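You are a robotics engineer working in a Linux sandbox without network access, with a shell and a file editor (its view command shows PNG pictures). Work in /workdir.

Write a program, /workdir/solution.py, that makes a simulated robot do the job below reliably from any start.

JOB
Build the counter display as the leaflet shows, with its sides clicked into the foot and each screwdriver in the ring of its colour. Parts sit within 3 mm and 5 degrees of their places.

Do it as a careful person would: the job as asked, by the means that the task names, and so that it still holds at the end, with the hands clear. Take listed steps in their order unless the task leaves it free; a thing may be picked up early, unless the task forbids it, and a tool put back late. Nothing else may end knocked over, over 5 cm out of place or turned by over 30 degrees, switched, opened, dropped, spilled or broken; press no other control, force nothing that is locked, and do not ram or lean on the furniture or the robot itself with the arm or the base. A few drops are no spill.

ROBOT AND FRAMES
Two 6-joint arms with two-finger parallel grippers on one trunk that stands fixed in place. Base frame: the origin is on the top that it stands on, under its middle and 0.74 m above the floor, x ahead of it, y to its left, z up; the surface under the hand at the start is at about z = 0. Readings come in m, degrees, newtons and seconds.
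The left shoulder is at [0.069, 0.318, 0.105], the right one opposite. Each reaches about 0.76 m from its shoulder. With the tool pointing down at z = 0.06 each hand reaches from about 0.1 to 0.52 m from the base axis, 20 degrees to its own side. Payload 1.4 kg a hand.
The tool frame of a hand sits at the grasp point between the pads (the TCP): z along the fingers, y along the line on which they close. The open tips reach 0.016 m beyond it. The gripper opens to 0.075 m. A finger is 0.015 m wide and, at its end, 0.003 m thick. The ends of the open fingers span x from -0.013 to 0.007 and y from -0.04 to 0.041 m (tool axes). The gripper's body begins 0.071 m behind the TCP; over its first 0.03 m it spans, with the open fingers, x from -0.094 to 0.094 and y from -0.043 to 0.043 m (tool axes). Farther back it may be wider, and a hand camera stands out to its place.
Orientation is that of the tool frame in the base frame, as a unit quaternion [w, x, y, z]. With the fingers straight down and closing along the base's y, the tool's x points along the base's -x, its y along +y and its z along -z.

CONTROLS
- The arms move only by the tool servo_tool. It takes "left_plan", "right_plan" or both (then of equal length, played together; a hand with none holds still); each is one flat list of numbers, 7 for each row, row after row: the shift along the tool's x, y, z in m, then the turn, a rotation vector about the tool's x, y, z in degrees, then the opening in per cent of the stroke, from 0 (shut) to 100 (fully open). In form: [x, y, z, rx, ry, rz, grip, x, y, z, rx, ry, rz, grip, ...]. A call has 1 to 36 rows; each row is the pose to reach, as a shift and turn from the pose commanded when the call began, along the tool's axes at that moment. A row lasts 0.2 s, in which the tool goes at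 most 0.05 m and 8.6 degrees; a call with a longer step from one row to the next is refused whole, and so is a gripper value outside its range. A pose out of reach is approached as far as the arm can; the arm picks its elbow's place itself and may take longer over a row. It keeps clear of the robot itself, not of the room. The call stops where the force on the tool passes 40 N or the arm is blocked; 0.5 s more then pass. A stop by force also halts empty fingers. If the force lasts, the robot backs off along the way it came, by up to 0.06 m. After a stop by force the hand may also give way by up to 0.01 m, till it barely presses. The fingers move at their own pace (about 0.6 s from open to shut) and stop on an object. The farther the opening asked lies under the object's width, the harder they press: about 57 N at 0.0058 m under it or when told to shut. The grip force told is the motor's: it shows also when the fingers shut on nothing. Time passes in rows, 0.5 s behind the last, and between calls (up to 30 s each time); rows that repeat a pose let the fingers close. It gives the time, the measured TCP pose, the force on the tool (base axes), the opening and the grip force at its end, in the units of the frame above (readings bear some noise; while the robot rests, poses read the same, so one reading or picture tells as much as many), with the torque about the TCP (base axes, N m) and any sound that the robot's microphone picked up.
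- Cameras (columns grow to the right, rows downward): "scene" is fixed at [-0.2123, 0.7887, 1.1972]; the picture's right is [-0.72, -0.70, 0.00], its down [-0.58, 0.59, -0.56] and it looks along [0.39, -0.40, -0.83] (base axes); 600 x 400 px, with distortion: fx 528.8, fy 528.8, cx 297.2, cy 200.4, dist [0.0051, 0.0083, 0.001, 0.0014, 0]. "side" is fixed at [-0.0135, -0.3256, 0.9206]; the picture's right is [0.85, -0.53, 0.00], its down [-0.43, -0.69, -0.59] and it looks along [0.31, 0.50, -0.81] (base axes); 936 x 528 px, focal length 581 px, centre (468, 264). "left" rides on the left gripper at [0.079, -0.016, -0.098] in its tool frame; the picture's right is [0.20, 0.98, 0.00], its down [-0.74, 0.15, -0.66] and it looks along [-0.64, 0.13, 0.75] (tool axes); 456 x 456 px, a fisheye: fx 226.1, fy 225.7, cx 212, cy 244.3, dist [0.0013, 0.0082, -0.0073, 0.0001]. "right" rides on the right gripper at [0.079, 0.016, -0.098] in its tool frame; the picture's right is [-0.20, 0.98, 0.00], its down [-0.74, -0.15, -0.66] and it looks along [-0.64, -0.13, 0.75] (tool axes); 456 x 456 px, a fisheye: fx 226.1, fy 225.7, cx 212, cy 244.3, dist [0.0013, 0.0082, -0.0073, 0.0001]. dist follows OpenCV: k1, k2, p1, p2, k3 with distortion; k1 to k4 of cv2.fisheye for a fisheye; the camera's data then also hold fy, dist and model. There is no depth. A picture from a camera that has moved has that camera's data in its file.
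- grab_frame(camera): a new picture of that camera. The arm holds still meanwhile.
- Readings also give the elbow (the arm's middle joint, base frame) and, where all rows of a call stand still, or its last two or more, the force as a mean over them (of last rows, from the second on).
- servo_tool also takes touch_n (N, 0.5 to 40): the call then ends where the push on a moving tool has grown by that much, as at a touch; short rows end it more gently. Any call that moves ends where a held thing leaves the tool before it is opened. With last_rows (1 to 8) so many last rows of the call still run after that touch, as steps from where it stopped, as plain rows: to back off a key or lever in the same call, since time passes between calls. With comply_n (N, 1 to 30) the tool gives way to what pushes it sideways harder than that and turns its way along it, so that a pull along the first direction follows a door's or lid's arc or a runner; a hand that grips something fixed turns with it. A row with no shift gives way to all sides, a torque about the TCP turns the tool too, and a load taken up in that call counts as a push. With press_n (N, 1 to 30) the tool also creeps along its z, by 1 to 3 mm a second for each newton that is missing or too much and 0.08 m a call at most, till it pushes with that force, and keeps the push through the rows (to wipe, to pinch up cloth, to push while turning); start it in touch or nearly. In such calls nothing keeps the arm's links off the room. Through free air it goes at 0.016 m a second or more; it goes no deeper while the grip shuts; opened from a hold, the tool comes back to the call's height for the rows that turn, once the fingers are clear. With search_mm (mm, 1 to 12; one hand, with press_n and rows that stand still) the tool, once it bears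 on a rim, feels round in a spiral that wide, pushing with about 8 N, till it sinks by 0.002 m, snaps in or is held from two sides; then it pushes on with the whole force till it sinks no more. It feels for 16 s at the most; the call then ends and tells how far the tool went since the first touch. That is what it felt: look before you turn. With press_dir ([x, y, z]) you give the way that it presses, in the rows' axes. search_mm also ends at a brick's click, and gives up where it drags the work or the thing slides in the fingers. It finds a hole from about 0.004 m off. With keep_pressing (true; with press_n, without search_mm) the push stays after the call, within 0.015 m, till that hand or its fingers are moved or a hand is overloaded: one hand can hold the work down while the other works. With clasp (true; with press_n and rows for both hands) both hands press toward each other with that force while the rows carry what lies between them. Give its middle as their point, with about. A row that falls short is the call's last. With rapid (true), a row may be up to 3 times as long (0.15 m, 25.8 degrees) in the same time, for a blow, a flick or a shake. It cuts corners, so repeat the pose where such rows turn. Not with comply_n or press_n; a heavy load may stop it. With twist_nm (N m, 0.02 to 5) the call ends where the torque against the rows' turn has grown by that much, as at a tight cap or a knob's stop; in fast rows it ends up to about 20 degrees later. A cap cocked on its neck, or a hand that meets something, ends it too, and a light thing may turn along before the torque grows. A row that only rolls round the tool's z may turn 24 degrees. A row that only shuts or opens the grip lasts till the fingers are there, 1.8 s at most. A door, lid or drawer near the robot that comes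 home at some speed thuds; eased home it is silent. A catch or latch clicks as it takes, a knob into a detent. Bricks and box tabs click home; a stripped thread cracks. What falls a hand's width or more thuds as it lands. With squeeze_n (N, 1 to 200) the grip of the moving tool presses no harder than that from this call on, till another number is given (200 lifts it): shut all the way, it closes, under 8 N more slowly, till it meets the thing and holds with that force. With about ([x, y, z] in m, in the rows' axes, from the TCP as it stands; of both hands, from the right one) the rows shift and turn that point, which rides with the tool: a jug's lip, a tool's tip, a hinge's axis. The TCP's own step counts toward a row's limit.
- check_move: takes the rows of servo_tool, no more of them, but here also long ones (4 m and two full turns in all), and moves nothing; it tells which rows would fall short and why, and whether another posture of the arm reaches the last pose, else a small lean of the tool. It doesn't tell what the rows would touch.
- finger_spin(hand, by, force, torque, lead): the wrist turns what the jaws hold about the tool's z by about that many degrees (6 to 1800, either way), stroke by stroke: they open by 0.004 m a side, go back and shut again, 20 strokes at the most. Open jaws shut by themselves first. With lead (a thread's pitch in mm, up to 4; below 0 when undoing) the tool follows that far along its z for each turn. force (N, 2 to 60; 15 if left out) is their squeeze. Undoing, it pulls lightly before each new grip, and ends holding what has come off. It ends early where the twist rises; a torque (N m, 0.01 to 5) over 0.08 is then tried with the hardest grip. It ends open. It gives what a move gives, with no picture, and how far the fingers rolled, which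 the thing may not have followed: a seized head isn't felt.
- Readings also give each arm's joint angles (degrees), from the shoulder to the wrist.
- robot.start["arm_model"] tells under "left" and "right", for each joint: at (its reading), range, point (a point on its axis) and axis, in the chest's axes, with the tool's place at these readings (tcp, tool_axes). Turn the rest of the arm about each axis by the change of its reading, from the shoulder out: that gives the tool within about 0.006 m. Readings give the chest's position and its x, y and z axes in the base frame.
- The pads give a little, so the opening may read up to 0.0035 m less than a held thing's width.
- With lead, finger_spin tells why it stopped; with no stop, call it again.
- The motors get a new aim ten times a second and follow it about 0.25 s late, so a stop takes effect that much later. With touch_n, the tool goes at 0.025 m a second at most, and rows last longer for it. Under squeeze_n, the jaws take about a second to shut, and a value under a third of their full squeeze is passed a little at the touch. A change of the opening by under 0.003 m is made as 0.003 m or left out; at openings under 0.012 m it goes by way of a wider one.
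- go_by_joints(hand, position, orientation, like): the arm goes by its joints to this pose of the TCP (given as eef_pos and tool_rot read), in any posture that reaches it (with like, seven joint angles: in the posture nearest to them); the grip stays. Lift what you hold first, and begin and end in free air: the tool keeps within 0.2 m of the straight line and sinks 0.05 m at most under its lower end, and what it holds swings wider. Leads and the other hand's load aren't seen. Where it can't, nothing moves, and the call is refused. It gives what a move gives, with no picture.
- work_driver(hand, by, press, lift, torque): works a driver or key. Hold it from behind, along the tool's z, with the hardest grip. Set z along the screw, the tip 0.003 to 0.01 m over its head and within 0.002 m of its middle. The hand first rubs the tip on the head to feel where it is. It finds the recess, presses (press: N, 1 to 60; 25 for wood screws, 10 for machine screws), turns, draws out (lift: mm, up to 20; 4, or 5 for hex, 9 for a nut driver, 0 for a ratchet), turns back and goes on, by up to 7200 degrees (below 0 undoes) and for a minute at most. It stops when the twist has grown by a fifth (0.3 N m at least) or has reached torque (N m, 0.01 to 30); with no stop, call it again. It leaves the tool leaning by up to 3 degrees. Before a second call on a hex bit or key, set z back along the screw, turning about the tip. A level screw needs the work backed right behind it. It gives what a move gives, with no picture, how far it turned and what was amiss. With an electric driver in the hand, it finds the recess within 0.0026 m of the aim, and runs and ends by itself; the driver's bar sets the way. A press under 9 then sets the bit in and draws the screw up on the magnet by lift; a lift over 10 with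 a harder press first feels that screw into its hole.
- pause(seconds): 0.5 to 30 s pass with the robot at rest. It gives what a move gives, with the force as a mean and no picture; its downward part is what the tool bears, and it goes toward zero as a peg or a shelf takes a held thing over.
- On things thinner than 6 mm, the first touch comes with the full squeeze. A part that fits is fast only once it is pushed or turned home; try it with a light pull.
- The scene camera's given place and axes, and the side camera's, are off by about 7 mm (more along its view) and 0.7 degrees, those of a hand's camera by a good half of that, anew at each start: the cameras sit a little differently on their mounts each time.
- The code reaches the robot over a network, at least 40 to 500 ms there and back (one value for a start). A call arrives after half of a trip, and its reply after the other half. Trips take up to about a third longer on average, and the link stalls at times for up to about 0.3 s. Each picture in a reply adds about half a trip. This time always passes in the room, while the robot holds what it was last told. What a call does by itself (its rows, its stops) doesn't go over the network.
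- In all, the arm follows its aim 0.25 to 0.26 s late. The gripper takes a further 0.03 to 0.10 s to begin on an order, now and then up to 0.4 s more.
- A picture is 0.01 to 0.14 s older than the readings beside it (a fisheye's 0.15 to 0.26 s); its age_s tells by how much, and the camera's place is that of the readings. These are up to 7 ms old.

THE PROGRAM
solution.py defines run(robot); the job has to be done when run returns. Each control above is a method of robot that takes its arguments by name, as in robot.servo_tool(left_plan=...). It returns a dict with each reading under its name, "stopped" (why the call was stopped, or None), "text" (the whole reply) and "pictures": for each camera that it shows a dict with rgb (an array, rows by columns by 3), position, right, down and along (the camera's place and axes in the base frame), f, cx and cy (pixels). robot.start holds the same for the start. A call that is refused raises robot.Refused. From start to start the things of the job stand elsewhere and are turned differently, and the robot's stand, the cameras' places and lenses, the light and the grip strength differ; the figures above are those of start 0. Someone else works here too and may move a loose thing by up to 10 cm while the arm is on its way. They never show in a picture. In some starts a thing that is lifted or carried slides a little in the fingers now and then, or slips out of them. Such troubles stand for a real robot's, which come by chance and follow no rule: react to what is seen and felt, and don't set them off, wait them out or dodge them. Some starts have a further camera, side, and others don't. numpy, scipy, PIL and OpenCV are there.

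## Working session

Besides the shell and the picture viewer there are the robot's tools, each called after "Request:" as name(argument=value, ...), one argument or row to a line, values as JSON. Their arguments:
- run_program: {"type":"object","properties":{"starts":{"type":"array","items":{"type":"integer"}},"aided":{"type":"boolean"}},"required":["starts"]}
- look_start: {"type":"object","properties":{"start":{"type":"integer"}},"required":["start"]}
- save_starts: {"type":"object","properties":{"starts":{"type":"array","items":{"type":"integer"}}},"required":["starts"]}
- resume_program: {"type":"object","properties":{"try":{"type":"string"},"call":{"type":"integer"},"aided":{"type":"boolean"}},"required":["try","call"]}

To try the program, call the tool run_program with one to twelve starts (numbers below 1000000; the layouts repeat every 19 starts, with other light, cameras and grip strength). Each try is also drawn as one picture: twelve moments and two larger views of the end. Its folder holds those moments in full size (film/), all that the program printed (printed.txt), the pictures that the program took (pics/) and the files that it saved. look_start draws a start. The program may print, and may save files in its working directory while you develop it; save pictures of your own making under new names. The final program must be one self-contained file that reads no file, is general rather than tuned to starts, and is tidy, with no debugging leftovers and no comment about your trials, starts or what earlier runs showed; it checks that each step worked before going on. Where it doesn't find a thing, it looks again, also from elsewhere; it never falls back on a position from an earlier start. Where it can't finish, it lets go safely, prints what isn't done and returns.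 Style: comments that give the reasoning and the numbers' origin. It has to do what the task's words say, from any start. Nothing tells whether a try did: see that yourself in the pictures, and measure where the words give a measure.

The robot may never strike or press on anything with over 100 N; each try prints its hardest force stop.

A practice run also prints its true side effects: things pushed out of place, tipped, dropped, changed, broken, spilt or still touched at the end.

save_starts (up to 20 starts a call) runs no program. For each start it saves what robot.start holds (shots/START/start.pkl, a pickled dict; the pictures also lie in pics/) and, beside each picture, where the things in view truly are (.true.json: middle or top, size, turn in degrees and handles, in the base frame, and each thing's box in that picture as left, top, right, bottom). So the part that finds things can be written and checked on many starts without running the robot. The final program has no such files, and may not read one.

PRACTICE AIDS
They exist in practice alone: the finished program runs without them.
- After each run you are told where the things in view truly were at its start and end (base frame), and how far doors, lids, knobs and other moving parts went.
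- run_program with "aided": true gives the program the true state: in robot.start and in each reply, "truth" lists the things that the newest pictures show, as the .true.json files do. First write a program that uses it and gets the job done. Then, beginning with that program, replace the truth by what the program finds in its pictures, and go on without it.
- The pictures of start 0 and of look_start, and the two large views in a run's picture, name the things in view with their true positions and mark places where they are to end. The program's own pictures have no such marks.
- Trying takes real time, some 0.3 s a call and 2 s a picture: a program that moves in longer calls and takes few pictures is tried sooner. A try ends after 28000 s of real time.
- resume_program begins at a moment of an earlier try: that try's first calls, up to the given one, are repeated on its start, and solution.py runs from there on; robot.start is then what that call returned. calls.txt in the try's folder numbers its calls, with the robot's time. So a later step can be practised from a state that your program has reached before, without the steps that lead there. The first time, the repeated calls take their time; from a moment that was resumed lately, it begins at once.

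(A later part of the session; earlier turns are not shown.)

Request:
run_program(
  starts=[126,127,128,129,130,131,133,134,135,136,137,138],
)

```text
start 126: the program ran to its end; ended at 1122 s after 485 calls; force stops 0; side effects: none; picture: runs/059_start126/film.png
truly, at the start (base frame, m): display foot middle [0.336, 0.272, 0.013], turned -82.0 degrees; display sign middle [0.243, -0.081, 0.06], turned 0.0 degrees; green stubby screwdriver middle [0.13, 0.425, 0.013], turned -23.0 degrees; orange stubby screwdriver middle [0.193, 0.544, 0.013], turned 19.0 degrees; two-hole rail middle [0.202, 0.238, 0.007], turned -89.0 degrees; red screwdriver middle [0.376, 0.531, 0.013], turned 89.0 degrees; blue screwdriver middle [0.393, 0.589, 0.013], turned 85.0 degrees; yellow screwdriver middle [0.405, 0.468, 0.013], turned 95.0 degrees; three-hole rail middle [0.471, 0.24, 0.007], turned -89.0 degrees; stepped display side middle [0.203, 0.059, 0.101], turned -90.0 degrees; stepped display side middle [0.203, -0.011, 0.101], turned -90.0 degrees; clear model cover middle [0.425, -0.27, 0.012], turned -90.0 degrees; toothed ratchet wheel middle [0.275, -0.26, 0.025], turned -90.0 degrees; wide bronze bush middle [0.27, -0.35, 0.005], turned -90.0 degrees; yellow selector cam middle [0.265, -0.173, 0.029], turned -20.0 degrees; display leaflet middle [0.616, 0.215, 0.133], turned -89.0 degrees
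truly, at the end (base frame, m): display foot middle [0.336, 0.272, 0.013], turned -82.0 degrees; display sign middle [0.386, 0.279, 0.216], turned -82.0 degrees; green stubby screwdriver middle [0.294, 0.305, 0.098], turned -123.0 degrees; orange stubby screwdriver middle [0.303, 0.23, 0.098], turned -74.0 degrees; two-hole rail middle [0.298, 0.267, 0.081], turned -83.0 degrees; red screwdriver middle [0.339, 0.344, 0.136], turned -124.0 degrees; blue screwdriver middle [0.348, 0.274, 0.136], turned -122.0 degrees; yellow screwdriver middle [0.358, 0.201, 0.136], turned -88.0 degrees; three-hole rail middle [0.348, 0.273, 0.129], turned -83.0 degrees; stepped display side middle [0.321, 0.381, 0.102], turned -83.0 degrees; stepped display side middle [0.35, 0.163, 0.102], turned -82.0 degrees; ratchet model base middle [0.325, -0.52, 0.037], turned -90.0 degrees; wide bronze bush middle [0.27, -0.35, 0.005], turned -90.0 degrees; toothed ratchet wheel middle [0.275, -0.26, 0.025], turned -90.0 degrees; green model pawl middle [0.317, -0.723, 0.011], turned -82.0 degrees; clear model cover middle [0.425, -0.27, 0.012], turned -90.0 degrees
truly, parts that move: brown mailer right inner wall turns from 90 (shut) to 0 (open) degrees: -0 at the start, -0 to -0 on the way, -0 at the end
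[182] The display is built.

start 127: the program ran to its end; ended at 1113 s after 485 calls; force stops 0; side effects: none; picture: runs/059_start127/film.png
truly, at the start (base frame, m): display foot middle [0.326, 0.246, 0.013], turned -90.0 degrees; display sign middle [0.303, -0.102, 0.06], turned 3.0 degrees; green stubby screwdriver middle [0.181, 0.433, 0.013], turned 3.0 degrees; orange stubby screwdriver middle [0.167, 0.562, 0.013], turned -15.0 degrees; two-hole rail middle [0.176, 0.23, 0.007], turned -78.0 degrees; red screwdriver middle [0.366, 0.51, 0.013], turned 90.0 degrees; blue screwdriver middle [0.461, 0.584, 0.013], turned 104.0 degrees; yellow screwdriver middle [0.372, 0.438, 0.013], turned 94.0 degrees; three-hole rail middle [0.452, 0.267, 0.007], turned 91.0 degrees; stepped display side middle [0.254, 0.035, 0.101], turned -87.0 degrees; stepped display side middle [0.258, -0.035, 0.101], turned -87.0 degrees; clear model cover middle [0.425, -0.27, 0.012], turned -90.0 degrees; toothed ratchet wheel middle [0.275, -0.26, 0.025], turned -90.0 degrees; wide bronze bush middle [0.27, -0.35, 0.005], turned -90.0 degrees; yellow selector cam middle [0.265, -0.173, 0.029], turned -20.0 degrees; yellow bit holder carton middle [0.245, 0.81, 0.008], turned 5.0 degrees
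truly, at the end (base frame, m): display foot middle [0.326, 0.246, 0.013], turned -90.0 degrees; display sign middle [0.377, 0.246, 0.216], turned -90.0 degrees; green stubby screwdriver middle [0.289, 0.284, 0.098], turned -60.0 degrees; orange stubby screwdriver middle [0.29, 0.21, 0.098], turned -92.0 degrees; two-hole rail middle [0.288, 0.247, 0.081], turned -90.0 degrees; red screwdriver middle [0.339, 0.319, 0.136], turned -129.0 degrees; blue screwdriver middle [0.338, 0.248, 0.136], turned -128.0 degrees; yellow screwdriver middle [0.338, 0.175, 0.136], turned -83.0 degrees; three-hole rail middle [0.338, 0.247, 0.129], turned -90.0 degrees; stepped display side middle [0.326, 0.356, 0.102], turned -90.0 degrees; stepped display side middle [0.327, 0.136, 0.102], turned -90.0 degrees; ratchet model base middle [0.325, -0.52, 0.037], turned -90.0 degrees; wide bronze bush middle [0.27, -0.35, 0.005], turned -90.0 degrees; toothed ratchet wheel middle [0.275, -0.26, 0.025], turned -90.0 degrees; green model pawl middle [0.317, -0.723, 0.011], turned -82.0 degrees; clear model cover middle [0.425, -0.27, 0.012], turned -90.0 degrees
[185] The display is built.

start 128: the program ran to its end; ended at 1058 s after 471 calls; force stops 0; side effects: none; picture: runs/059_start128/film.png
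truly, at the start (base frame, m): display foot middle [0.351, 0.12, 0.013], turned -92.0 degrees; display sign middle [0.309, -0.253, 0.06], turned 3.0 degrees; green stubby screwdriver middle [0.208, 0.296, 0.013], turned -17.0 degrees; orange stubby screwdriver middle [0.132, 0.444, 0.013], turned 3.0 degrees; two-hole rail middle [0.208, 0.092, 0.007], turned -76.0 degrees; red screwdriver middle [0.382, 0.372, 0.013], turned 93.0 degrees; blue screwdriver middle [0.375, 0.449, 0.013], turned 100.0 degrees; yellow screwdriver middle [0.382, 0.321, 0.013], turned 91.0 degrees; three-hole rail middle [0.465, 0.115, 0.007], turned -90.0 degrees; stepped display side middle [0.261, -0.116, 0.101], turned -87.0 degrees; stepped display side middle [0.265, -0.186, 0.101], turned -87.0 degrees; yellow selector cam middle [0.265, -0.323, 0.029], turned -20.0 degrees; clear model cover middle [0.425, -0.42, 0.012], turned -90.0 degrees; slotted panel rest middle [0.305, -0.183, 0.013], turned -87.0 degrees; toothed ratchet wheel middle [0.275, -0.41, 0.025], turned -90.0 degrees; display leaflet middle [0.603, 0.138, 0.133], turned -89.0 degrees
truly, at the end (base frame, m): display foot middle [0.351, 0.12, 0.013], turned -92.0 degrees; display sign middle [0.401, 0.119, 0.216], turned 88.0 degrees; green stubby screwdriver middle [0.314, 0.16, 0.098], turned -92.0 degrees; orange stubby screwdriver middle [0.312, 0.084, 0.098], turned -104.0 degrees; two-hole rail middle [0.313, 0.121, 0.081], turned -92.0 degrees; red screwdriver middle [0.365, 0.192, 0.136], turned -160.0 degrees; blue screwdriver middle [0.364, 0.121, 0.136], turned -61.0 degrees; yellow screwdriver middle [0.361, 0.049, 0.136], turned -68.0 degrees; three-hole rail middle [0.363, 0.12, 0.129], turned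 -92.0 degrees; stepped display side middle [0.354, 0.23, 0.102], turned -91.0 degrees; stepped display side middle [0.348, 0.01, 0.102], turned -92.0 degrees; wide bronze bush middle [0.27, -0.5, 0.005], turned -90.0 degrees; toothed ratchet wheel middle [0.275, -0.41, 0.025], turned -90.0 degrees; yellow selector cam middle [0.265, -0.323, 0.029], turned -20.0 degrees; clear model cover middle [0.425, -0.42, 0.012], turned -90.0 degrees; yellow bit holder carton middle [0.245, 0.66, 0.008], turned 5.0 degrees
truly, parts that move: brown mailer right inner wall turns from 90 (shut) to 0 (open) degrees: -0 at the start, -0 to -0 on the way, -0 at the end; brown mailer right wall top turns from 90 (shut) to 0 (open) degrees: -0 at the start, -0 to -0 on the way, -0 at the end
[177] The display is built.

start 129: the program ran to its end; ended at 1224 s after 466 calls; force stops 0; side effects: none; picture: runs/059_start129/film.png
truly, at the start (base frame, m): display foot middle [0.331, 0.259, 0.013], turned -95.0 degrees; display sign middle [0.325, -0.119, 0.06], turned -1.0 degrees; green stubby screwdriver middle [0.153, 0.468, 0.013], turned -18.0 degrees; orange stubby screwdriver middle [0.23, 0.577, 0.013], turned -8.0 degrees; two-hole rail middle [0.196, 0.218, 0.007], turned -81.0 degrees; red screwdriver middle [0.384, 0.523, 0.013], turned 94.0 degrees; blue screwdriver middle [0.415, 0.61, 0.013], turned 85.0 degrees; yellow screwdriver middle [0.385, 0.454, 0.013], turned 88.0 degrees; three-hole rail middle [0.458, 0.198, 0.007], turned -89.0 degrees; stepped display side middle [0.287, 0.021, 0.101], turned -91.0 degrees; stepped display side middle [0.286, -0.049, 0.101], turned -91.0 degrees; clear model cover middle [0.425, -0.27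, 0.012], turned -90.0 degrees; toothed ratchet wheel middle [0.275, -0.26, 0.025], turned -90.0 degrees; wide bronze bush middle [0.27, -0.35, 0.005], turned -90.0 degrees; yellow selector cam middle [0.265, -0.173, 0.029], turned -20.0 degrees; yellow bit holder carton middle [0.245, 0.81, 0.008], turned 5.0 degrees
truly, at the end (base frame, m): display foot middle [0.331, 0.259, 0.013], turned -95.0 degrees; display sign middle [0.381, 0.253, 0.216], turned -95.0 degrees; green stubby screwdriver middle [0.297, 0.301, 0.098], turned -126.0 degrees; orange stubby screwdriver middle [0.289, 0.224, 0.098], turned -76.0 degrees; two-hole rail middle [0.293, 0.263, 0.081], turned -95.0 degrees; red screwdriver middle [0.349, 0.329, 0.136], turned -114.0 degrees; blue screwdriver middle [0.344, 0.259, 0.136], turned -144.0 degrees; yellow screwdriver middle [0.337, 0.185, 0.136], turned -66.0 degrees; three-hole rail middle [0.343, 0.258, 0.129], turned -95.0 degrees; stepped display side middle [0.342, 0.368, 0.102], turned -95.0 degrees; stepped display side middle [0.321, 0.149, 0.102], turned -95.0 degrees; ratchet model base middle [0.325, -0.52, 0.037], turned -90.0 degrees; wide bronze bush middle [0.27, -0.35, 0.005], turned -90.0 degrees; toothed ratchet wheel middle [0.275, -0.26, 0.025], turned -90.0 degrees; green model pawl middle [0.317, -0.723, 0.011], turned -82.0 degrees; clear model cover middle [0.425, -0.27, 0.012], turned -90.0 degrees
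[172] The display is built.

start 130: the program ran to its end; ended at 1108 s after 511 calls; force stops 0; side effects: none; picture: runs/059_start130/film.png
truly, at the start (base frame, m): display foot middle [0.35, 0.343, 0.013], turned -94.0 degrees; display sign middle [0.367, 0.009, 0.06], turned 12.0 degrees; green stubby screwdriver middle [0.194, 0.553, 0.013], turned -10.0 degrees; orange stubby screwdriver middle [0.148, 0.678, 0.013], turned -13.0 degrees; two-hole rail middle [0.202, 0.347, 0.007], turned -75.0 degrees; red screwdriver middle [0.381, 0.617, 0.013], turned 88.0 degrees; blue screwdriver middle [0.383, 0.672, 0.013], turned 92.0 degrees; yellow screwdriver middle [0.369, 0.539, 0.013], turned 95.0 degrees; three-hole rail middle [0.478, 0.36, 0.007], turned -94.0 degrees; stepped display side middle [0.298, 0.137, 0.101], turned -78.0 degrees; stepped display side middle [0.313, 0.069, 0.101], turned -78.0 degrees; clear model cover middle [0.425, -0.17, 0.012], turned -90.0 degrees; wide bronze bush middle [0.27, -0.25, 0.005], turned -90.0 degrees; ratchet model base middle [0.325, -0.42, 0.037], turned -90.0 degrees; toothed ratchet wheel middle [0.275, -0.16, 0.025], turned -90.0 degrees; display leaflet middle [0.624, 0.365, 0.133], turned -90.0 degrees
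truly, at the end (base frame, m): display foot middle [0.35, 0.343, 0.013], turned -94.0 degrees; display sign middle [0.4, 0.34, 0.216], turned -94.0 degrees; green stubby screwdriver middle [0.314, 0.382, 0.098], turned -96.0 degrees; orange stubby screwdriver middle [0.309, 0.307, 0.098], turned -126.0 degrees; two-hole rail middle [0.312, 0.345, 0.081], turned -94.0 degrees; red screwdriver middle [0.368, 0.414, 0.136], turned -125.0 degrees; blue screwdriver middle [0.363, 0.343, 0.136], turned -133.0 degrees; yellow screwdriver middle [0.359, 0.271, 0.136], turned -143.0 degrees; three-hole rail middle [0.363, 0.343, 0.129], turned -94.0 degrees; stepped display side middle [0.357, 0.453, 0.102], turned -94.0 degrees; stepped display side middle [0.343, 0.233, 0.102], turned -93.0 degrees; ratchet model base middle [0.325, -0.42, 0.037], turned -90.0 degrees; green model pawl middle [0.317, -0.623, 0.011], turned -82.0 degrees; wide bronze bush middle [0.27, -0.25, 0.005], turned -90.0 degrees; red model pawl middle [0.323, -0.733, 0.011], turned -98.0 degrees; toothed ratchet wheel middle [0.275, -0.16, 0.025], turned -90.0 degrees
truly, parts that move: brown mailer right inner wall turns from 90 (shut) to 0 (open) degrees: -0 at the start, -0 to -0 on the way, -0 at the end
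[92] install: the sign jams
[190] The display is built.

start 131: the program ran to its end; ended at 1156 s after 524 calls; force stops 0; side effects: none; picture: runs/059_start131/film.png
truly, at the start (base frame, m): display foot middle [0.346, 0.087, 0.013], turned -88.0 degrees; display sign middle [0.333, -0.256, 0.06], turned -2.0 degrees; green stubby screwdriver middle [0.226, 0.275, 0.013], turned -5.0 degrees; orange stubby screwdriver middle [0.147, 0.386, 0.013], turned 39.0 degrees; two-hole rail middle [0.154, 0.098, 0.007], turned 98.0 degrees; red screwdriver middle [0.369, 0.331, 0.013], turned 92.0 degrees; blue screwdriver middle [0.39, 0.412, 0.013], turned 97.0 degrees; yellow screwdriver middle [0.365, 0.254, 0.013], turned 89.0 degrees; three-hole rail middle [0.462, 0.08, 0.007], turned -87.0 degrees; stepped display side middle [0.298, -0.114, 0.101], turned -92.0 degrees; stepped display side middle [0.296, -0.184, 0.101], turned -92.0 degrees; clear model cover middle [0.425, -0.47, 0.012], turned -90.0 degrees; yellow selector cam middle [0.265, -0.373, 0.029], turned -20.0 degrees; toothed ratchet wheel middle [0.275, -0.46, 0.025], turned -90.0 degrees; wide bronze bush middle [0.27, -0.55, 0.005], turned -90.0 degrees; display leaflet middle [0.61, 0.158, 0.133], turned -91.0 degrees
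truly, at the end (base frame, m): display foot middle [0.346, 0.087, 0.013], turned -88.0 degrees; display sign middle [0.396, 0.088, 0.216], turned 92.0 degrees; green stubby screwdriver middle [0.308, 0.124, 0.098], turned -111.0 degrees; orange stubby screwdriver middle [0.309, 0.048, 0.098], turned -161.0 degrees; two-hole rail middle [0.308, 0.086, 0.081], turned -88.0 degrees; red screwdriver middle [0.354, 0.16, 0.136], turned -69.0 degrees; blue screwdriver middle [0.358, 0.088, 0.136], turned -66.0 degrees; yellow screwdriver middle [0.36, 0.016, 0.136], turned -113.0 degrees; three-hole rail middle [0.358, 0.087, 0.129], turned -88.0 degrees; stepped display side middle [0.342, 0.196, 0.102], turned -88.0 degrees; stepped display side middle [0.349, -0.023, 0.102], turned -88.0 degrees; toothed ratchet wheel middle [0.275, -0.46, 0.025], turned -90.0 degrees; yellow selector cam middle [0.265, -0.373, 0.029], turned -20.0 degrees; wide bronze bush middle [0.27, -0.55, 0.005], turned -90.0 degrees; yellow bit holder carton middle [0.245, 0.61, 0.008], turned 5.0 degrees; clear model cover middle [0.425, -0.47, 0.012], turned -90.0 degrees
truly, parts that move: brown mailer right inner wall turns from 90 (shut) to 0 (open) degrees: -0 at the start, -0 to -0 on the way, -0 at the end; brown mailer right wall top turns from 90 (shut) to 0 (open) degrees: -0 at the start, -0 to -0 on the way, -0 at the end; brown mailer right front ear turns from 90 (shut) to 0 (open) degrees: -0 at the start, -0 to -0 on the way, -0 at the end; brown mailer right outer wall turns from 90 (shut) to 0 (open) degrees: -0 at the start, -0 to -0 on the way, -0 at the end
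[185] The display is built.

start 133: the program ran to its end; ended at 1467 s after 578 calls; force stops 0; side effects: none; picture: runs/059_start133/film.png
truly, at the start (base frame, m): display foot middle [0.331, 0.159, 0.013], turned -79.0 degrees; display sign middle [0.37, -0.194, 0.06], turned 11.0 degrees; green stubby screwdriver middle [0.22, 0.363, 0.013], turned -1.0 degrees; orange stubby screwdriver middle [0.157, 0.452, 0.013], turned 7.0 degrees; two-hole rail middle [0.151, 0.21, 0.007], turned 96.0 degrees; red screwdriver middle [0.366, 0.425, 0.013], turned 92.0 degrees; blue screwdriver middle [0.466, 0.491, 0.013], turned 89.0 degrees; yellow screwdriver middle [0.4, 0.356, 0.013], turned 95.0 degrees; three-hole rail middle [0.489, 0.133, 0.007], turned -88.0 degrees; stepped display side middle [0.304, -0.064, 0.101], turned -79.0 degrees; stepped display side middle [0.318, -0.133, 0.101], turned -79.0 degrees; yellow bit holder carton middle [0.245, 0.71, 0.008], turned 5.0 degrees; clear model cover middle [0.425, -0.37, 0.012], turned -90.0 degrees; yellow selector cam middle [0.265, -0.273, 0.029], turned -20.0 degrees; toothed ratchet wheel middle [0.275, -0.36, 0.025], turned -90.0 degrees; slotted panel rest middle [0.357, -0.125, 0.013], turned -79.0 degrees
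truly, at the end (base frame, m): display foot middle [0.331, 0.159, 0.013], turned -79.0 degrees; display sign middle [0.381, 0.168, 0.216], turned 101.0 degrees; green stubby screwdriver middle [0.286, 0.188, 0.098], turned -79.0 degrees; orange stubby screwdriver middle [0.301, 0.114, 0.098], turned -111.0 degrees; two-hole rail middle [0.294, 0.151, 0.081], turned -79.0 degrees; red screwdriver middle [0.33, 0.232, 0.136], turned -60.0 degrees; blue screwdriver middle [0.343, 0.161, 0.136], turned -81.0 degrees; yellow screwdriver middle [0.358, 0.091, 0.136], turned -68.0 degrees; three-hole rail middle [0.343, 0.162, 0.129], turned -79.0 degrees; stepped display side middle [0.31, 0.267, 0.102], turned -78.0 degrees; stepped display side middle [0.353, 0.051, 0.102], turned -78.0 degrees; wide bronze bush middle [0.27, -0.45, 0.005], turned -90.0 degrees; toothed ratchet wheel middle [0.275, -0.36, 0.025], turned -90.0 degrees; ratchet model base middle [0.325, -0.62, 0.037], turned -90.0 degrees; yellow bit holder carton middle [0.245, 0.71, 0.008], turned 5.0 degrees; clear model cover middle [0.425, -0.37, 0.012], turned -90.0 degrees
truly, parts that move: brown mailer right inner wall turns from 90 (shut) to 0 (open) degrees: -0 at the start, -0 to -0 on the way, -0 at the end; brown mailer right wall top turns from 90 (shut) to 0 (open) degrees: -0 at the start, -0 to -0 on the way, -0 at the end
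[202] The display is built.

start 134: the program ran to its end; ended at 1150 s after 519 calls; force stops 0; side effects: none; picture: runs/059_start134/film.png
truly, at the start (base frame, m): display foot middle [0.326, 0.371, 0.013], turned -96.0 degrees; display sign middle [0.284, 0.012, 0.06], turned -7.0 degrees; green stubby screwdriver middle [0.209, 0.505, 0.013], turned 6.0 degrees; orange stubby screwdriver middle [0.229, 0.685, 0.013], turned 0.0 degrees; two-hole rail middle [0.132, 0.547, 0.007], turned 87.0 degrees; red screwdriver middle [0.369, 0.609, 0.013], turned 92.0 degrees; blue screwdriver middle [0.395, 0.694, 0.013], turned 90.0 degrees; yellow screwdriver middle [0.378, 0.544, 0.013], turned 91.0 degrees; three-hole rail middle [0.458, 0.354, 0.007], turned 91.0 degrees; stepped display side middle [0.261, 0.156, 0.101], turned -97.0 degrees; stepped display side middle [0.253, 0.086, 0.101], turned -97.0 degrees; clear model cover middle [0.425, -0.17, 0.012], turned -90.0 degrees; wide bronze bush middle [0.27, -0.25, 0.005], turned -90.0 degrees; ratchet model base middle [0.325, -0.42, 0.037], turned -90.0 degrees; toothed ratchet wheel middle [0.275, -0.16, 0.025], turned -90.0 degrees; display leaflet middle [0.612, 0.378, 0.133], turned -90.0 degrees
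truly, at the end (base frame, m): display foot middle [0.326, 0.371, 0.013], turned -96.0 degrees; display sign middle [0.376, 0.365, 0.216], turned -96.0 degrees; green stubby screwdriver middle [0.292, 0.412, 0.098], turned -93.0 degrees; orange stubby screwdriver middle [0.285, 0.337, 0.098], turned -118.0 degrees; two-hole rail middle [0.289, 0.375, 0.081], turned -96.0 degrees; red screwdriver middle [0.345, 0.442, 0.136], turned -117.0 degrees; blue screwdriver middle [0.339, 0.369, 0.136], turned -123.0 degrees; yellow screwdriver middle [0.331, 0.299, 0.136], turned -148.0 degrees; three-hole rail middle [0.338, 0.37, 0.129], turned -96.0 degrees; stepped display side middle [0.338, 0.48, 0.102], turned -96.0 degrees; stepped display side middle [0.314, 0.261, 0.102], turned -96.0 degrees; ratchet model base middle [0.325, -0.42, 0.037], turned -90.0 degrees; green model pawl middle [0.317, -0.623, 0.011], turned -82.0 degrees; wide bronze bush middle [0.27, -0.25, 0.005], turned -90.0 degrees; red model pawl middle [0.323, -0.733, 0.011], turned -98.0 degrees; toothed ratchet wheel middle [0.275, -0.16, 0.025], turned -90.0 degrees
truly, parts that move: brown mailer right inner wall turns from 90 (shut) to 0 (open) degrees: -0 at the start, -0 to -0 on the way, -0 at the end
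[190] The display is built.

start 135: the program ran to its end; ended at 1315 s after 558 calls; force stops 0; side effects: none; picture: runs/059_start135/film.png
truly, at the start (base frame, m): display foot middle [0.279, 0.293, 0.013], turned 5.0 degrees; display sign middle [0.341, 0.0, 0.06], turned 4.0 degrees; green stubby screwdriver middle [0.232, 0.556, 0.013], turned -17.0 degrees; orange stubby screwdriver middle [0.23, 0.689, 0.013], turned -7.0 degrees; two-hole rail middle [0.133, 0.521, 0.007], turned 80.0 degrees; red screwdriver middle [0.395, 0.625, 0.013], turned 86.0 degrees; blue screwdriver middle [0.368, 0.684, 0.013], turned 91.0 degrees; yellow screwdriver middle [0.38, 0.56, 0.013], turned 91.0 degrees; three-hole rail middle [0.463, 0.376, 0.007], turned -92.0 degrees; stepped display side middle [0.292, 0.138, 0.101], turned -86.0 degrees; stepped display side middle [0.296, 0.068, 0.101], turned -86.0 degrees; clear model cover middle [0.425, -0.17, 0.012], turned -90.0 degrees; wide bronze bush middle [0.27, -0.25, 0.005], turned -90.0 degrees; ratchet model base middle [0.325, -0.42, 0.037], turned -90.0 degrees; toothed ratchet wheel middle [0.275, -0.16, 0.025], turned -90.0 degrees; display leaflet middle [0.609, 0.362, 0.133], turned -89.0 degrees
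truly, at the end (base frame, m): display foot middle [0.324, 0.34, 0.013], turned -91.0 degrees; display sign middle [0.374, 0.338, 0.216], turned -91.0 degrees; green stubby screwdriver middle [0.286, 0.379, 0.098], turned -112.0 degrees; orange stubby screwdriver middle [0.286, 0.303, 0.098], turned -53.0 degrees; two-hole rail middle [0.285, 0.341, 0.081], turned -91.0 degrees; red screwdriver middle [0.336, 0.413, 0.136], turned -98.0 degrees; blue screwdriver middle [0.336, 0.34, 0.136], turned -130.0 degrees; yellow screwdriver middle [0.336, 0.267, 0.136], turned -49.0 degrees; three-hole rail middle [0.336, 0.34, 0.129], turned -91.0 degrees; stepped display side middle [0.325, 0.45, 0.102], turned -91.0 degrees; stepped display side middle [0.322, 0.23, 0.102], turned -91.0 degrees; ratchet model base middle [0.325, -0.42, 0.037], turned -90.0 degrees; green model pawl middle [0.317, -0.623, 0.011], turned -82.0 degrees; wide bronze bush middle [0.27, -0.25, 0.005], turned -90.0 degrees; red model pawl middle [0.323, -0.733, 0.011], turned -98.0 degrees; toothed ratchet wheel middle [0.275, -0.16, 0.025], turned -90.0 degrees
truly, parts that move: brown mailer right inner wall turns from 90 (shut) to 0 (open) degrees: -0 at the start, -0 to -0 on the way, -0 at the end
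[198] The display is built.

start 136: the program ran to its end; ended at 1153 s after 475 calls; force stops 0; side effects: none; picture: runs/059_start136/film.png
truly, at the start (base frame, m): display foot middle [0.351, 0.159, 0.013], turned -95.0 degrees; display sign middle [0.288, -0.156, 0.06], turned 1.0 degrees; green stubby screwdriver middle [0.223, 0.362, 0.013], turned -3.0 degrees; orange stubby screwdriver middle [0.197, 0.488, 0.013], turned 36.0 degrees; two-hole rail middle [0.162, 0.228, 0.007], turned 88.0 degrees; red screwdriver middle [0.365, 0.433, 0.013], turned 90.0 degrees; blue screwdriver middle [0.44, 0.514, 0.013], turned 87.0 degrees; yellow screwdriver middle [0.388, 0.38, 0.013], turned 87.0 degrees; three-hole rail middle [0.465, 0.165, 0.007], turned -90.0 degrees; stepped display side middle [0.247, -0.016, 0.101], turned -89.0 degrees; stepped display side middle [0.248, -0.086, 0.101], turned -89.0 degrees; clear model cover middle [0.425, -0.37, 0.012], turned -90.0 degrees; yellow selector cam middle [0.265, -0.273, 0.029], turned -20.0 degrees; toothed ratchet wheel middle [0.275, -0.36, 0.025], turned -90.0 degrees; yellow bit holder carton middle [0.245, 0.71, 0.008], turned 5.0 degrees; wide bronze bush middle [0.27, -0.45, 0.005], turned -90.0 degrees
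truly, at the end (base frame, m): display foot middle [0.351, 0.159, 0.013], turned -95.0 degrees; display sign middle [0.401, 0.155, 0.216], turned 85.0 degrees; green stubby screwdriver middle [0.316, 0.199, 0.098], turned -86.0 degrees; orange stubby screwdriver middle [0.309, 0.124, 0.098], turned -104.0 degrees; two-hole rail middle [0.312, 0.162, 0.081], turned -95.0 degrees; red screwdriver middle [0.37, 0.229, 0.136], turned -155.0 degrees; blue screwdriver middle [0.363, 0.157, 0.136], turned -65.0 degrees; yellow screwdriver middle [0.357, 0.087, 0.136], turned -76.0 degrees; three-hole rail middle [0.363, 0.158, 0.129], turned -95.0 degrees; stepped display side middle [0.36, 0.269, 0.102], turned -95.0 degrees; stepped display side middle [0.341, 0.049, 0.102], turned -95.0 degrees; wide bronze bush middle [0.27, -0.45, 0.005], turned -90.0 degrees; toothed ratchet wheel middle [0.275, -0.36, 0.025], turned -90.0 degrees; yellow bit holder carton middle [0.245, 0.71, 0.008], turned 5.0 degrees; ratchet model base middle [0.325, -0.62, 0.037], turned -90.0 degrees; yellow selector cam middle [0.265, -0.273, 0.029], turned -20.0 degrees
truly, parts that move: brown mailer right inner wall turns from 90 (shut) to 0 (open) degrees: -0 at the start, -0 to -0 on the way, -0 at the end
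[176] The display is built.

start 137: the program ran to its end; ended at 1359 s after 648 calls; force stops 0; side effects: none; picture: runs/059_start137/film.png
truly, at the start (base frame, m): display foot middle [0.337, 0.365, 0.013], turned -85.0 degrees; display sign middle [0.243, 0.029, 0.06], turned -7.0 degrees; green stubby screwdriver middle [0.167, 0.582, 0.013], turned -6.0 degrees; orange stubby screwdriver middle [0.208, 0.696, 0.013], turned 11.0 degrees; two-hole rail middle [0.176, 0.378, 0.007], turned -92.0 degrees; red screwdriver middle [0.369, 0.622, 0.013], turned 92.0 degrees; blue screwdriver middle [0.46, 0.696, 0.013], turned 85.0 degrees; yellow screwdriver middle [0.371, 0.556, 0.013], turned 80.0 degrees; three-hole rail middle [0.465, 0.365, 0.007], turned -90.0 degrees; stepped display side middle [0.219, 0.172, 0.101], turned -97.0 degrees; stepped display side middle [0.211, 0.103, 0.101], turned -97.0 degrees; clear model cover middle [0.425, -0.17, 0.012], turned -90.0 degrees; wide bronze bush middle [0.27, -0.25, 0.005], turned -90.0 degrees; ratchet model base middle [0.325, -0.42, 0.037], turned -90.0 degrees; toothed ratchet wheel middle [0.275, -0.16, 0.025], turned -90.0 degrees; model leaflet middle [0.624, -0.42, 0.133], turned -90.0 degrees
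truly, at the end (base frame, m): display foot middle [0.337, 0.365, 0.013], turned -85.0 degrees; display sign middle [0.387, 0.368, 0.216], turned -85.0 degrees; green stubby screwdriver middle [0.296, 0.4, 0.098], turned -117.0 degrees; orange stubby screwdriver middle [0.302, 0.324, 0.098], turned -118.0 degrees; two-hole rail middle [0.299, 0.361, 0.081], turned -85.0 degrees; red screwdriver middle [0.341, 0.438, 0.136], turned -115.0 degrees; blue screwdriver middle [0.349, 0.365, 0.136], turned -124.0 degrees; yellow screwdriver middle [0.355, 0.293, 0.136], turned -135.0 degrees; three-hole rail middle [0.349, 0.365, 0.129], turned -85.0 degrees; stepped display side middle [0.327, 0.474, 0.102], turned -85.0 degrees; stepped display side middle [0.347, 0.255, 0.102], turned -85.0 degrees; ratchet model base middle [0.325, -0.42, 0.037], turned -90.0 degrees; green model pawl middle [0.317, -0.623, 0.011], turned -82.0 degrees; wide bronze bush middle [0.27, -0.25, 0.005], turned -90.0 degrees; red model pawl middle [0.323, -0.733, 0.011], turned -98.0 degrees; toothed ratchet wheel middle [0.275, -0.16, 0.025], turned -90.0 degrees
truly, parts that move: brown mailer right inner wall turns from 90 (shut) to 0 (open) degrees: -0 at the start, -0 to -0 on the way, -0 at the end
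[111] install: the sign sits 18.6 mm off its place
[114] install: the right arm was held up 30 mm from its aim
[117] install: the right arm was held up 31 mm from its aim
[225] The display is built.

start 138: the program ran to its end; ended at 1007 s after 441 calls; force stops 0; side effects: none; picture: runs/059_start138/film.png
truly, at the start (base frame, m): display foot middle [0.338, 0.181, 0.013], turned -93.0 degrees; display sign middle [0.354, -0.192, 0.06], turned -5.0 degrees; green stubby screwdriver middle [0.208, 0.299, 0.013], turned 0.0 degrees; orange stubby screwdriver middle [0.15, 0.445, 0.013], turned 16.0 degrees; two-hole rail middle [0.098, 0.157, 0.007], turned 171.0 degrees; red screwdriver middle [0.384, 0.421, 0.013], turned 94.0 degrees; blue screwdriver middle [0.464, 0.501, 0.013], turned 97.0 degrees; yellow screwdriver middle [0.394, 0.354, 0.013], turned 90.0 degrees; three-hole rail middle [0.458, 0.153, 0.007], turned -95.0 degrees; stepped display side middle [0.327, -0.048, 0.101], turned -95.0 degrees; stepped display side middle [0.32, -0.118, 0.101], turned -95.0 degrees; clear model cover middle [0.425, -0.37, 0.012], turned -90.0 degrees; yellow selector cam middle [0.265, -0.273, 0.029], turned -20.0 degrees; toothed ratchet wheel middle [0.275, -0.36, 0.025], turned -90.0 degrees; slotted panel rest middle [0.36, -0.122, 0.013], turned -95.0 degrees; wide bronze bush middle [0.27, -0.45, 0.005], turned -90.0 degrees
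truly, at the end (base frame, m): display foot middle [0.338, 0.181, 0.013], turned -93.0 degrees; display sign middle [0.389, 0.179, 0.216], turned 87.0 degrees; green stubby screwdriver middle [0.302, 0.221, 0.098], turned -72.0 degrees; orange stubby screwdriver middle [0.298, 0.146, 0.098], turned -93.0 degrees; two-hole rail middle [0.3, 0.184, 0.081], turned -93.0 degrees; red screwdriver middle [0.352, 0.254, 0.136], turned -131.0 degrees; blue screwdriver middle [0.351, 0.182, 0.136], turned -61.0 degrees; yellow screwdriver middle [0.346, 0.109, 0.136], turned -91.0 degrees; three-hole rail middle [0.35, 0.181, 0.129], turned -92.0 degrees; stepped display side middle [0.343, 0.291, 0.102], turned -93.0 degrees; stepped display side middle [0.333, 0.071, 0.102], turned -93.0 degrees; wide bronze bush middle [0.27, -0.45, 0.005], turned -90.0 degrees; toothed ratchet wheel middle [0.275, -0.36, 0.025], turned -90.0 degrees; ratchet model base middle [0.325, -0.62, 0.037], turned -90.0 degrees; yellow selector cam middle [0.265, -0.273, 0.029], turned -20.0 degrees; yellow bit holder carton middle [0.245, 0.71, 0.008], turned 5.0 degrees
truly, parts that move: brown mailer right inner wall turns from 90 (shut) to 0 (open) degrees: -0 at the start, -0 to -0 on the way, -0 at the end
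[157] The display is built.
```

```bash
cd /workdir; sed -n '/INSTALL sign/,/DONE sign/p' runs/059_start137/log.txt | grep -v "in hand" | cut -c1-170 | head -80
```

```text
INSTALL sign t 428.4 call 190
 PICK sign left at [ 0. 10. 78.] z [ 0.   -0.17 -0.98] x [-0.    0.98 -0.17]
  look 75 left c196 t453 [-0.1  0.2  0.2 -0.2  0.1 -0. ] foot:0.69/84 rest:0.97/89 leaflet:0.85/25 sign:0.92/61 first:0.86/48 second:0.91/106 three:0.82/114 two:0.95/105 
  look 76 left c198 t455 [-0.  -0.1 -0.4 -0.  -0.1  0.1] foot:0.71/85 rest:0.97/89 leaflet:0.84/26 sign:0.94/62 first:0.88/47 second:0.93/106 three:0.83/111 two:0.93/105 
  look 77 left c200 t459 [ 0.1  0.1 -0.3  0.  -0.1  0.1] foot:0.67/83 rest:0.95/84 leaflet:0.90/24 sign:0.78/73 first:1.00/6 second:0.95/114 three:0.82/42 two:0.89/85 blu
   clamp w 0.0044 [ 0.2 -0.  -0.9 -0.  -0.2 -0. ]
  look 78 left c205 t466 [-0.2 -0.3  0.  -0.1  0.  -0.1] foot:0.71/82 rest:0.98/91 leaflet:0.77/32 sign:0.91/81 first:0.76/13 second:0.94/111 three:0.85/79 two:0.93/97 ye
 MEET [-51. -30. 128.  22.   8.  36.] at [  0. -90.  58.] z [0.   0.98 0.17] x [ 0.    0.17 -0.98]
  look 79 left c208 t476 [-0.3 -0.3 -0.3  0.  -0.1 -0. ] rest:1.00/30 sign:0.97/79
  look 80 left c212 t488 [-0.1  0.   0.1 -0.   0.  -0. ] rest:1.00/30 sign:0.94/81
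  look 81 right c213 t488 [-0.3 -0.9  0.4  0.1 -0.2  0.6] foot:0.60/37 rest:0.99/88 leaflet:0.81/39 sign:0.86/68 first:0.74/30 second:0.84/59 three:0.61/54 two:0.73/7
  look 82 right c214 t488 [-0.1 -0.1 -0.  -0.  -0.   0. ] foot:0.60/37 rest:0.99/88 leaflet:0.84/39 sign:0.89/68 first:0.76/30 second:0.84/59 three:0.58/54 two:0.81/7
  look 83 right c216 t491 [-0.  -0.4  0.5  0.1 -0.1  0.1] foot:0.62/40 rest:0.96/85 leaflet:0.85/42 sign:0.72/78 first:0.76/31 second:0.86/61 three:0.58/39 two:0.87/7
  look 84 right c218 t494 [ 0.2 -0.5  0.1  0.1 -0.1  0.1] foot:0.57/44 rest:0.97/84 leaflet:0.85/44 sign:0.59/111 first:0.77/7 second:0.79/67 three:0.71/15 two:0.89/10
   clamp w 0.0044 [ 0.5  0.  -0.1 -0.  -0.4  0. ]
  look 85 right c223 t501 [ 0.1 -0.2  0.2  0.1 -0.1 -0. ] foot:0.58/43 rest:0.98/85 leaflet:0.92/45 sign:0.68/90 first:0.72/7 second:0.75/66 three:0.66/12 two:0.84/12
checkpoint sign_above call 227 time 523.6
  look 86 right c228 t524 [-0.6 -0.9  1.7 -0.1 -0.   0.5] leaflet:0.97/15 sign:0.75/89 first:0.94/23 second:0.89/9
  look 87 left c229 t524 [0.7 0.1 0.5 0.1 0.2 0. ] foot:0.08/6 leaflet:0.14/31 rest:1.00/9 sign:0.96/118 first:0.97/74 second:0.93/84 three:0.93/294 two:0.88/30 blue:0.78
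     seen [ 3.7 -3.9 65.4  6.6 -3.9 60.9] rot [-1.2  1.1 -0.8]
  look 88 right c234 t530 [-0.2 -0.2  1.2  0.2 -0.   0.2] leaflet:1.00/17 sign:0.66/69 first:0.97/28 second:0.82/39 three:0.90/13
  look 89 left c235 t530 [-0.   0.1  0.1  0.  -0.   0. ] foot:0.16/6 leaflet:0.03/25 rest:1.00/9 sign:0.99/123 first:0.97/70 second:0.90/80 three:0.93/296 two:0.91/29 blu
     seen [ 0.6  2.1 34.7  0.9  2.1 34.2] rot [-0.1 -0.1 -0.1]
     bear (0,) [-1.9 -0.1 33.6 -2.  -0.1 36. ] rot [ 0.6 -0.3  0. ] F [ 2.3  1.7 -0.5]
     bear () [-1.4 -0.  39.7 -1.4 -0.  40.6] rot [ 0.2  0.1 -0. ] F [ 1.7  1.1 -1.5]
  look 90 right c241 t540 [ 0.2 -0.5  0.5 -0.   0.   0.2] leaflet:1.00/16 sign:0.49/83 first:0.99/41 second:0.89/36 three:0.63/11
  look 91 left c242 t540 [-0.   0.   0.1  0.  -0.   0. ] foot:0.16/6 leaflet:0.03/25 rest:1.00/9 sign:1.00/125 first:0.96/71 second:0.94/80 three:0.93/295 two:0.91/29 blu
     seen [-2.3  0.7 39.9 -2.2  0.7 40.5] rot [ 0.2  0.1 -0. ]
     bear (0,) [-0.8  0.3 33.5 -1.1  0.3 34.7] rot [ 0.3 -0.4  0.1] F [-0.7 -0.8  0.3]
     bear () [ 0.1  0.2 39.  -0.3  0.2 39. ] rot [ 0.  -0.3  0.1] F [-1.5 -1.8 -2.1]
  look 92 right c250 t552 [ 0.9 -0.8  0.9 -0.1  0.2  0.3] leaflet:0.97/16 sign:0.46/85 first:0.83/41 second:0.97/34 three:0.64/10
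  look 93 left c251 t552 [-0.   0.   0.1 -0.  -0.   0. ] foot:0.08/6 leaflet:0.05/25 rest:1.00/9 sign:1.00/125 first:0.94/71 second:0.95/81 three:0.93/295 two:0.88/29 blu
     seen [-1.3  1.4 40.6 -2.3  1.4 41. ] rot [ 0.1 -0.4  0.3]
     bear (0,) [ 0.3 -1.3 31.1  0.3 -1.3 31.5] rot [0.1 0.1 0. ] F [ 0.7  1.2 -0.9]
  look 94 right c257 t560 [-0.3  0.2  0.7  0.5  0.2 -0. ] leaflet:1.00/18 sign:0.47/75 first:1.00/29 second:0.74/42 three:0.99/15
  look 95 left c258 t560 [-0.1 -0.1 -0.  -0.  -0.   0. ] foot:0.00/6 leaflet:0.03/25 rest:1.00/9 sign:0.98/121 first:0.97/69 second:0.91/79 three:0.93/295 two:0.81/29 blu
     seen [ 0.4 -0.9 31.1  0.4 -0.9 31.4] rot [ 0.1 -0.1 -0. ]
     bear (4,) [-1.1 -1.9 10.1 -2.3 -2.   2.4] rot [-2.   2.1  0.3] F [-3.1 -3.6  1. ]
  look 96 right c261 t568 [-0.4  2.  -0.3 -0.1  0.1 -0.1] first:0.43/48 leaflet:1.00/26 sign:0.56/62 second:0.86/50 three:0.73/28
  look 97 left c262 t568 [-0.  -0.  -0.1 -0.  -0.   0. ] foot:0.00/6 leaflet:0.17/46 rest:1.00/9 sign:0.97/168 first:0.94/58 second:0.96/71 three:0.94/295 two:0.85/29 blu
     seen [ 0.1 -2.4 11.3  0.2 -2.5  4.5] rot [-1.8  1.7 -0. ]
     bear (np.float64(0.0),) [ 1.  -1.8 12.2  1.8 -1.8  9.2] rot [-0.8  1.  -0.2] F [ 0.1  1.1 -0.1]
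     bear (1.2,) [ 0.7 -0.4  0.7  0.8 -0.4  0. ] rot [-0.2  0.3 -0. ] F [-1.3 -1.2 -0.2]
  look 98 right c265 t575 [-0.3 -0.4 -0.5 -0.1 -0.   0.1] leaflet:1.00/26 sign:0.58/60 first:0.70/27 second:0.78/60 three:0.80/34
  look 99 left c266 t575 [-0. -0. -0. -0. -0.  0.] leaflet:0.22/47 rest:1.00/9 sign:0.82/171 first:0.87/56 second:0.95/68 three:0.94/294 two:0.85/29 blue:0.76/23 red:0.91
     seen [ 0.5 -0.9  0.2 -0.  -0.9 -0.9] rot [-0.3  0.4  0.1]
     bear (1.2,) [-0.7 -0.2  2.3 -0.4 -0.2  1. ] rot [-0.3  0.4 -0.1] F [ 0.3 -0.6  0. ]
  look 100 right c271 t583 [-0.4  0.6 -0.2  0.1 -0.   0. ] leaflet:1.00/25 sign:0.54/61 first:0.78/27 second:0.81/59 three:0.77/35
  look 101 left c272 t583 [-0.  -0.  -0.1 -0.   0.   0. ] leaflet:0.22/47 rest:1.00/9 sign:0.82/171 first:0.90/57 second:0.95/68 three:0.92/294 two:0.81/29 blue:0.71/23 r
     seen [ 0.3 -1.   2.1  0.2 -1.1  0.3] rot [-0.5  0.4  0. ]
     bear (1.2,) [-0.2  0.8  0.6  0.1  0.8 -1.4] rot [-0.5  0.3 -0.1] F [ 1.  -0.7  0.3]
  look 102 right c278 t593 [-0.4 -0.3 -0.4 -0.1  0.  -0. ] leaflet:0.99/26 sign:0.53/61 first:0.48/47 second:0.86/58 three:0.68/37
  look 103 left c279 t593 [-0.1 -0.  -0.  -0.   0.  -0. ] leaflet:0.19/47 rest:1.00/9 sign:0.79/172 first:0.88/56 second:0.94/68 three:0.94/294 two:0.81/29 blue:0.66/23 r
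     seen [ 0.1  0.8  0.4  0.6  0.8 -0.9] rot [-0.3  0.3 -0.1]
     bear (1.2,) [-0.1 -1.9  2.5  1.  -2.   0.3] rot [-0.6  0.  -0.3] F [-1.6 -1.5 -0.4]
  look 104 right c285 t602 [-0.2  0.2  0.5  0.   0.   0. ] leaflet:0.98/25 sign:0.57/62 first:0.56/46 second:0.69/59 three:0.68/35
  look 105 left c286 t602 [-0.  -0.1 -0.1 -0.  -0.  -0. ] leaflet:0.20/47 rest:1.00/9 sign:0.77/171 first:0.92/57 second:0.90/68 three:0.93/294 two:0.81/29 blue:0.74/23 r
     seen [ 0.3 -1.7  2.8  0.7 -1.7  0.4] rot [-0.6 -0.3 -0.1]
     bear (1.2,) [-0.3 -1.1  0.5  0.3 -1.1 -1.2] rot [-0.5  0.  -0.2] F [-0.7 -0.8  0.7]
  look 106 right c292 t612 [-0.5  0.3 -0.3 -0.1 -0.   0. ] leaflet:0.98/26 sign:0.60/63 first:0.60/46 second:0.78/59 three:0.73/37
  look 107 left c293 t612 [-0. -0. -0. -0. -0.  0.] leaflet:0.17/47 rest:1.00/9 sign:0.77/171 first:0.93/56 second:0.93/68 three:0.93/294 two:0.81/29 blue:0.71/23 red:0.9
     seen [ 0.2 -1.7  0.8  0.6 -1.7 -0.9] rot [-0.4  0.  -0.1]
     bear (1.2,) [ 0.  -0.8  2.8  0.4 -0.8  1.5] rot [-0.3  0.1 -0.1] F [2.  0.7 0.3]
  look 108 right c299 t621 [-0.3  0.4  0.2  0.2  0.   0. ] leaflet:1.00/26 sign:0.56/64 first:0.73/46 second:0.73/59 three:0.69/35
  look 109 left c300 t621 [ 0.  -0.1  0.  -0.   0.   0. ] leaflet:0.22/47 rest:1.00/10 sign:0.83/172 first:0.89/57 second:0.93/69 three:0.93/294 two:0.82/29 blue:0.78/23 
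     seen [ 0.3 -0.9  2.9  0.7 -0.9  0.9] rot [-0.5  0.  -0.1]
     bear (1.2,) [-0.3 -0.6 -0.3  0.4 -0.6 -1.6] rot [-0.3 -0.  -0.2] F [-0.6 -1.9  0.1]
checkpoint sign_in call 305 time 630.5
  look 110 left c309 t636 [-0.1 -0.   0.  -0.  -0.   0. ] leaflet:0.21/48 sign:0.45/191 rest:1.00/10 first:0.97/57 second:0.90/68 three:0.93/294 two:0.88/29 blue:0.78/23 
     refit sign
  look 111 left c309 t636 [-0. -0.  0. -0. -0.  0.] leaflet:0.20/48 rest:1.00/10 sign:0.79/175 first:0.96/57 second:0.90/67 three:0.93/294 two:0.88/29 blue:0.78/23 red:1.
     confirm [  0.3 -18.6  -1.    1.6 -18.6  -1.4] rot [-0.1 -0.3 -0.4]
install: the sign sits 18.6 mm off its place
INSTALL sign t 642.1 call 312
 PICK sign right at [  0. -90.  58.] z [0.   0.98 0.17] x [ 0.    0.17 -0.98]
  look 112 right c316 t650 [ 1.2 -0.7 -0.3 -0.   0.2  0.3] leaflet:0.90/33 sign:0.62/52 first:0.85/14 second:0.87/85 three:0.94/23 two:0.84/8 blue:0.77/28 red:0.55/9
  look 113 right c319 t655 [-1.4  1.4  0.4  0.   0.1 -0. ] leaflet:0.98/31 sign:0.58/58 first:0.94/20 second:0.84/80 three:1.00/31 blue:0.65/12
  look 114 right c321 t658 [ 0.3  1.4  0.7  0.  -0.1  0.1] sign:0.28/112 leaflet:0.94/26 first:0.92/26 second:0.82/55 three:0.89/33
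   clamp w 0.0044 [ 0.1  0.  -0.8 -0.   0.   0. ]
     bear () [  0.6 -19.    0.2   1.7 -19.   -1. ] rot [-0.3 -0.3 -0.3] F [-0.8 -1.1  0. ]
```

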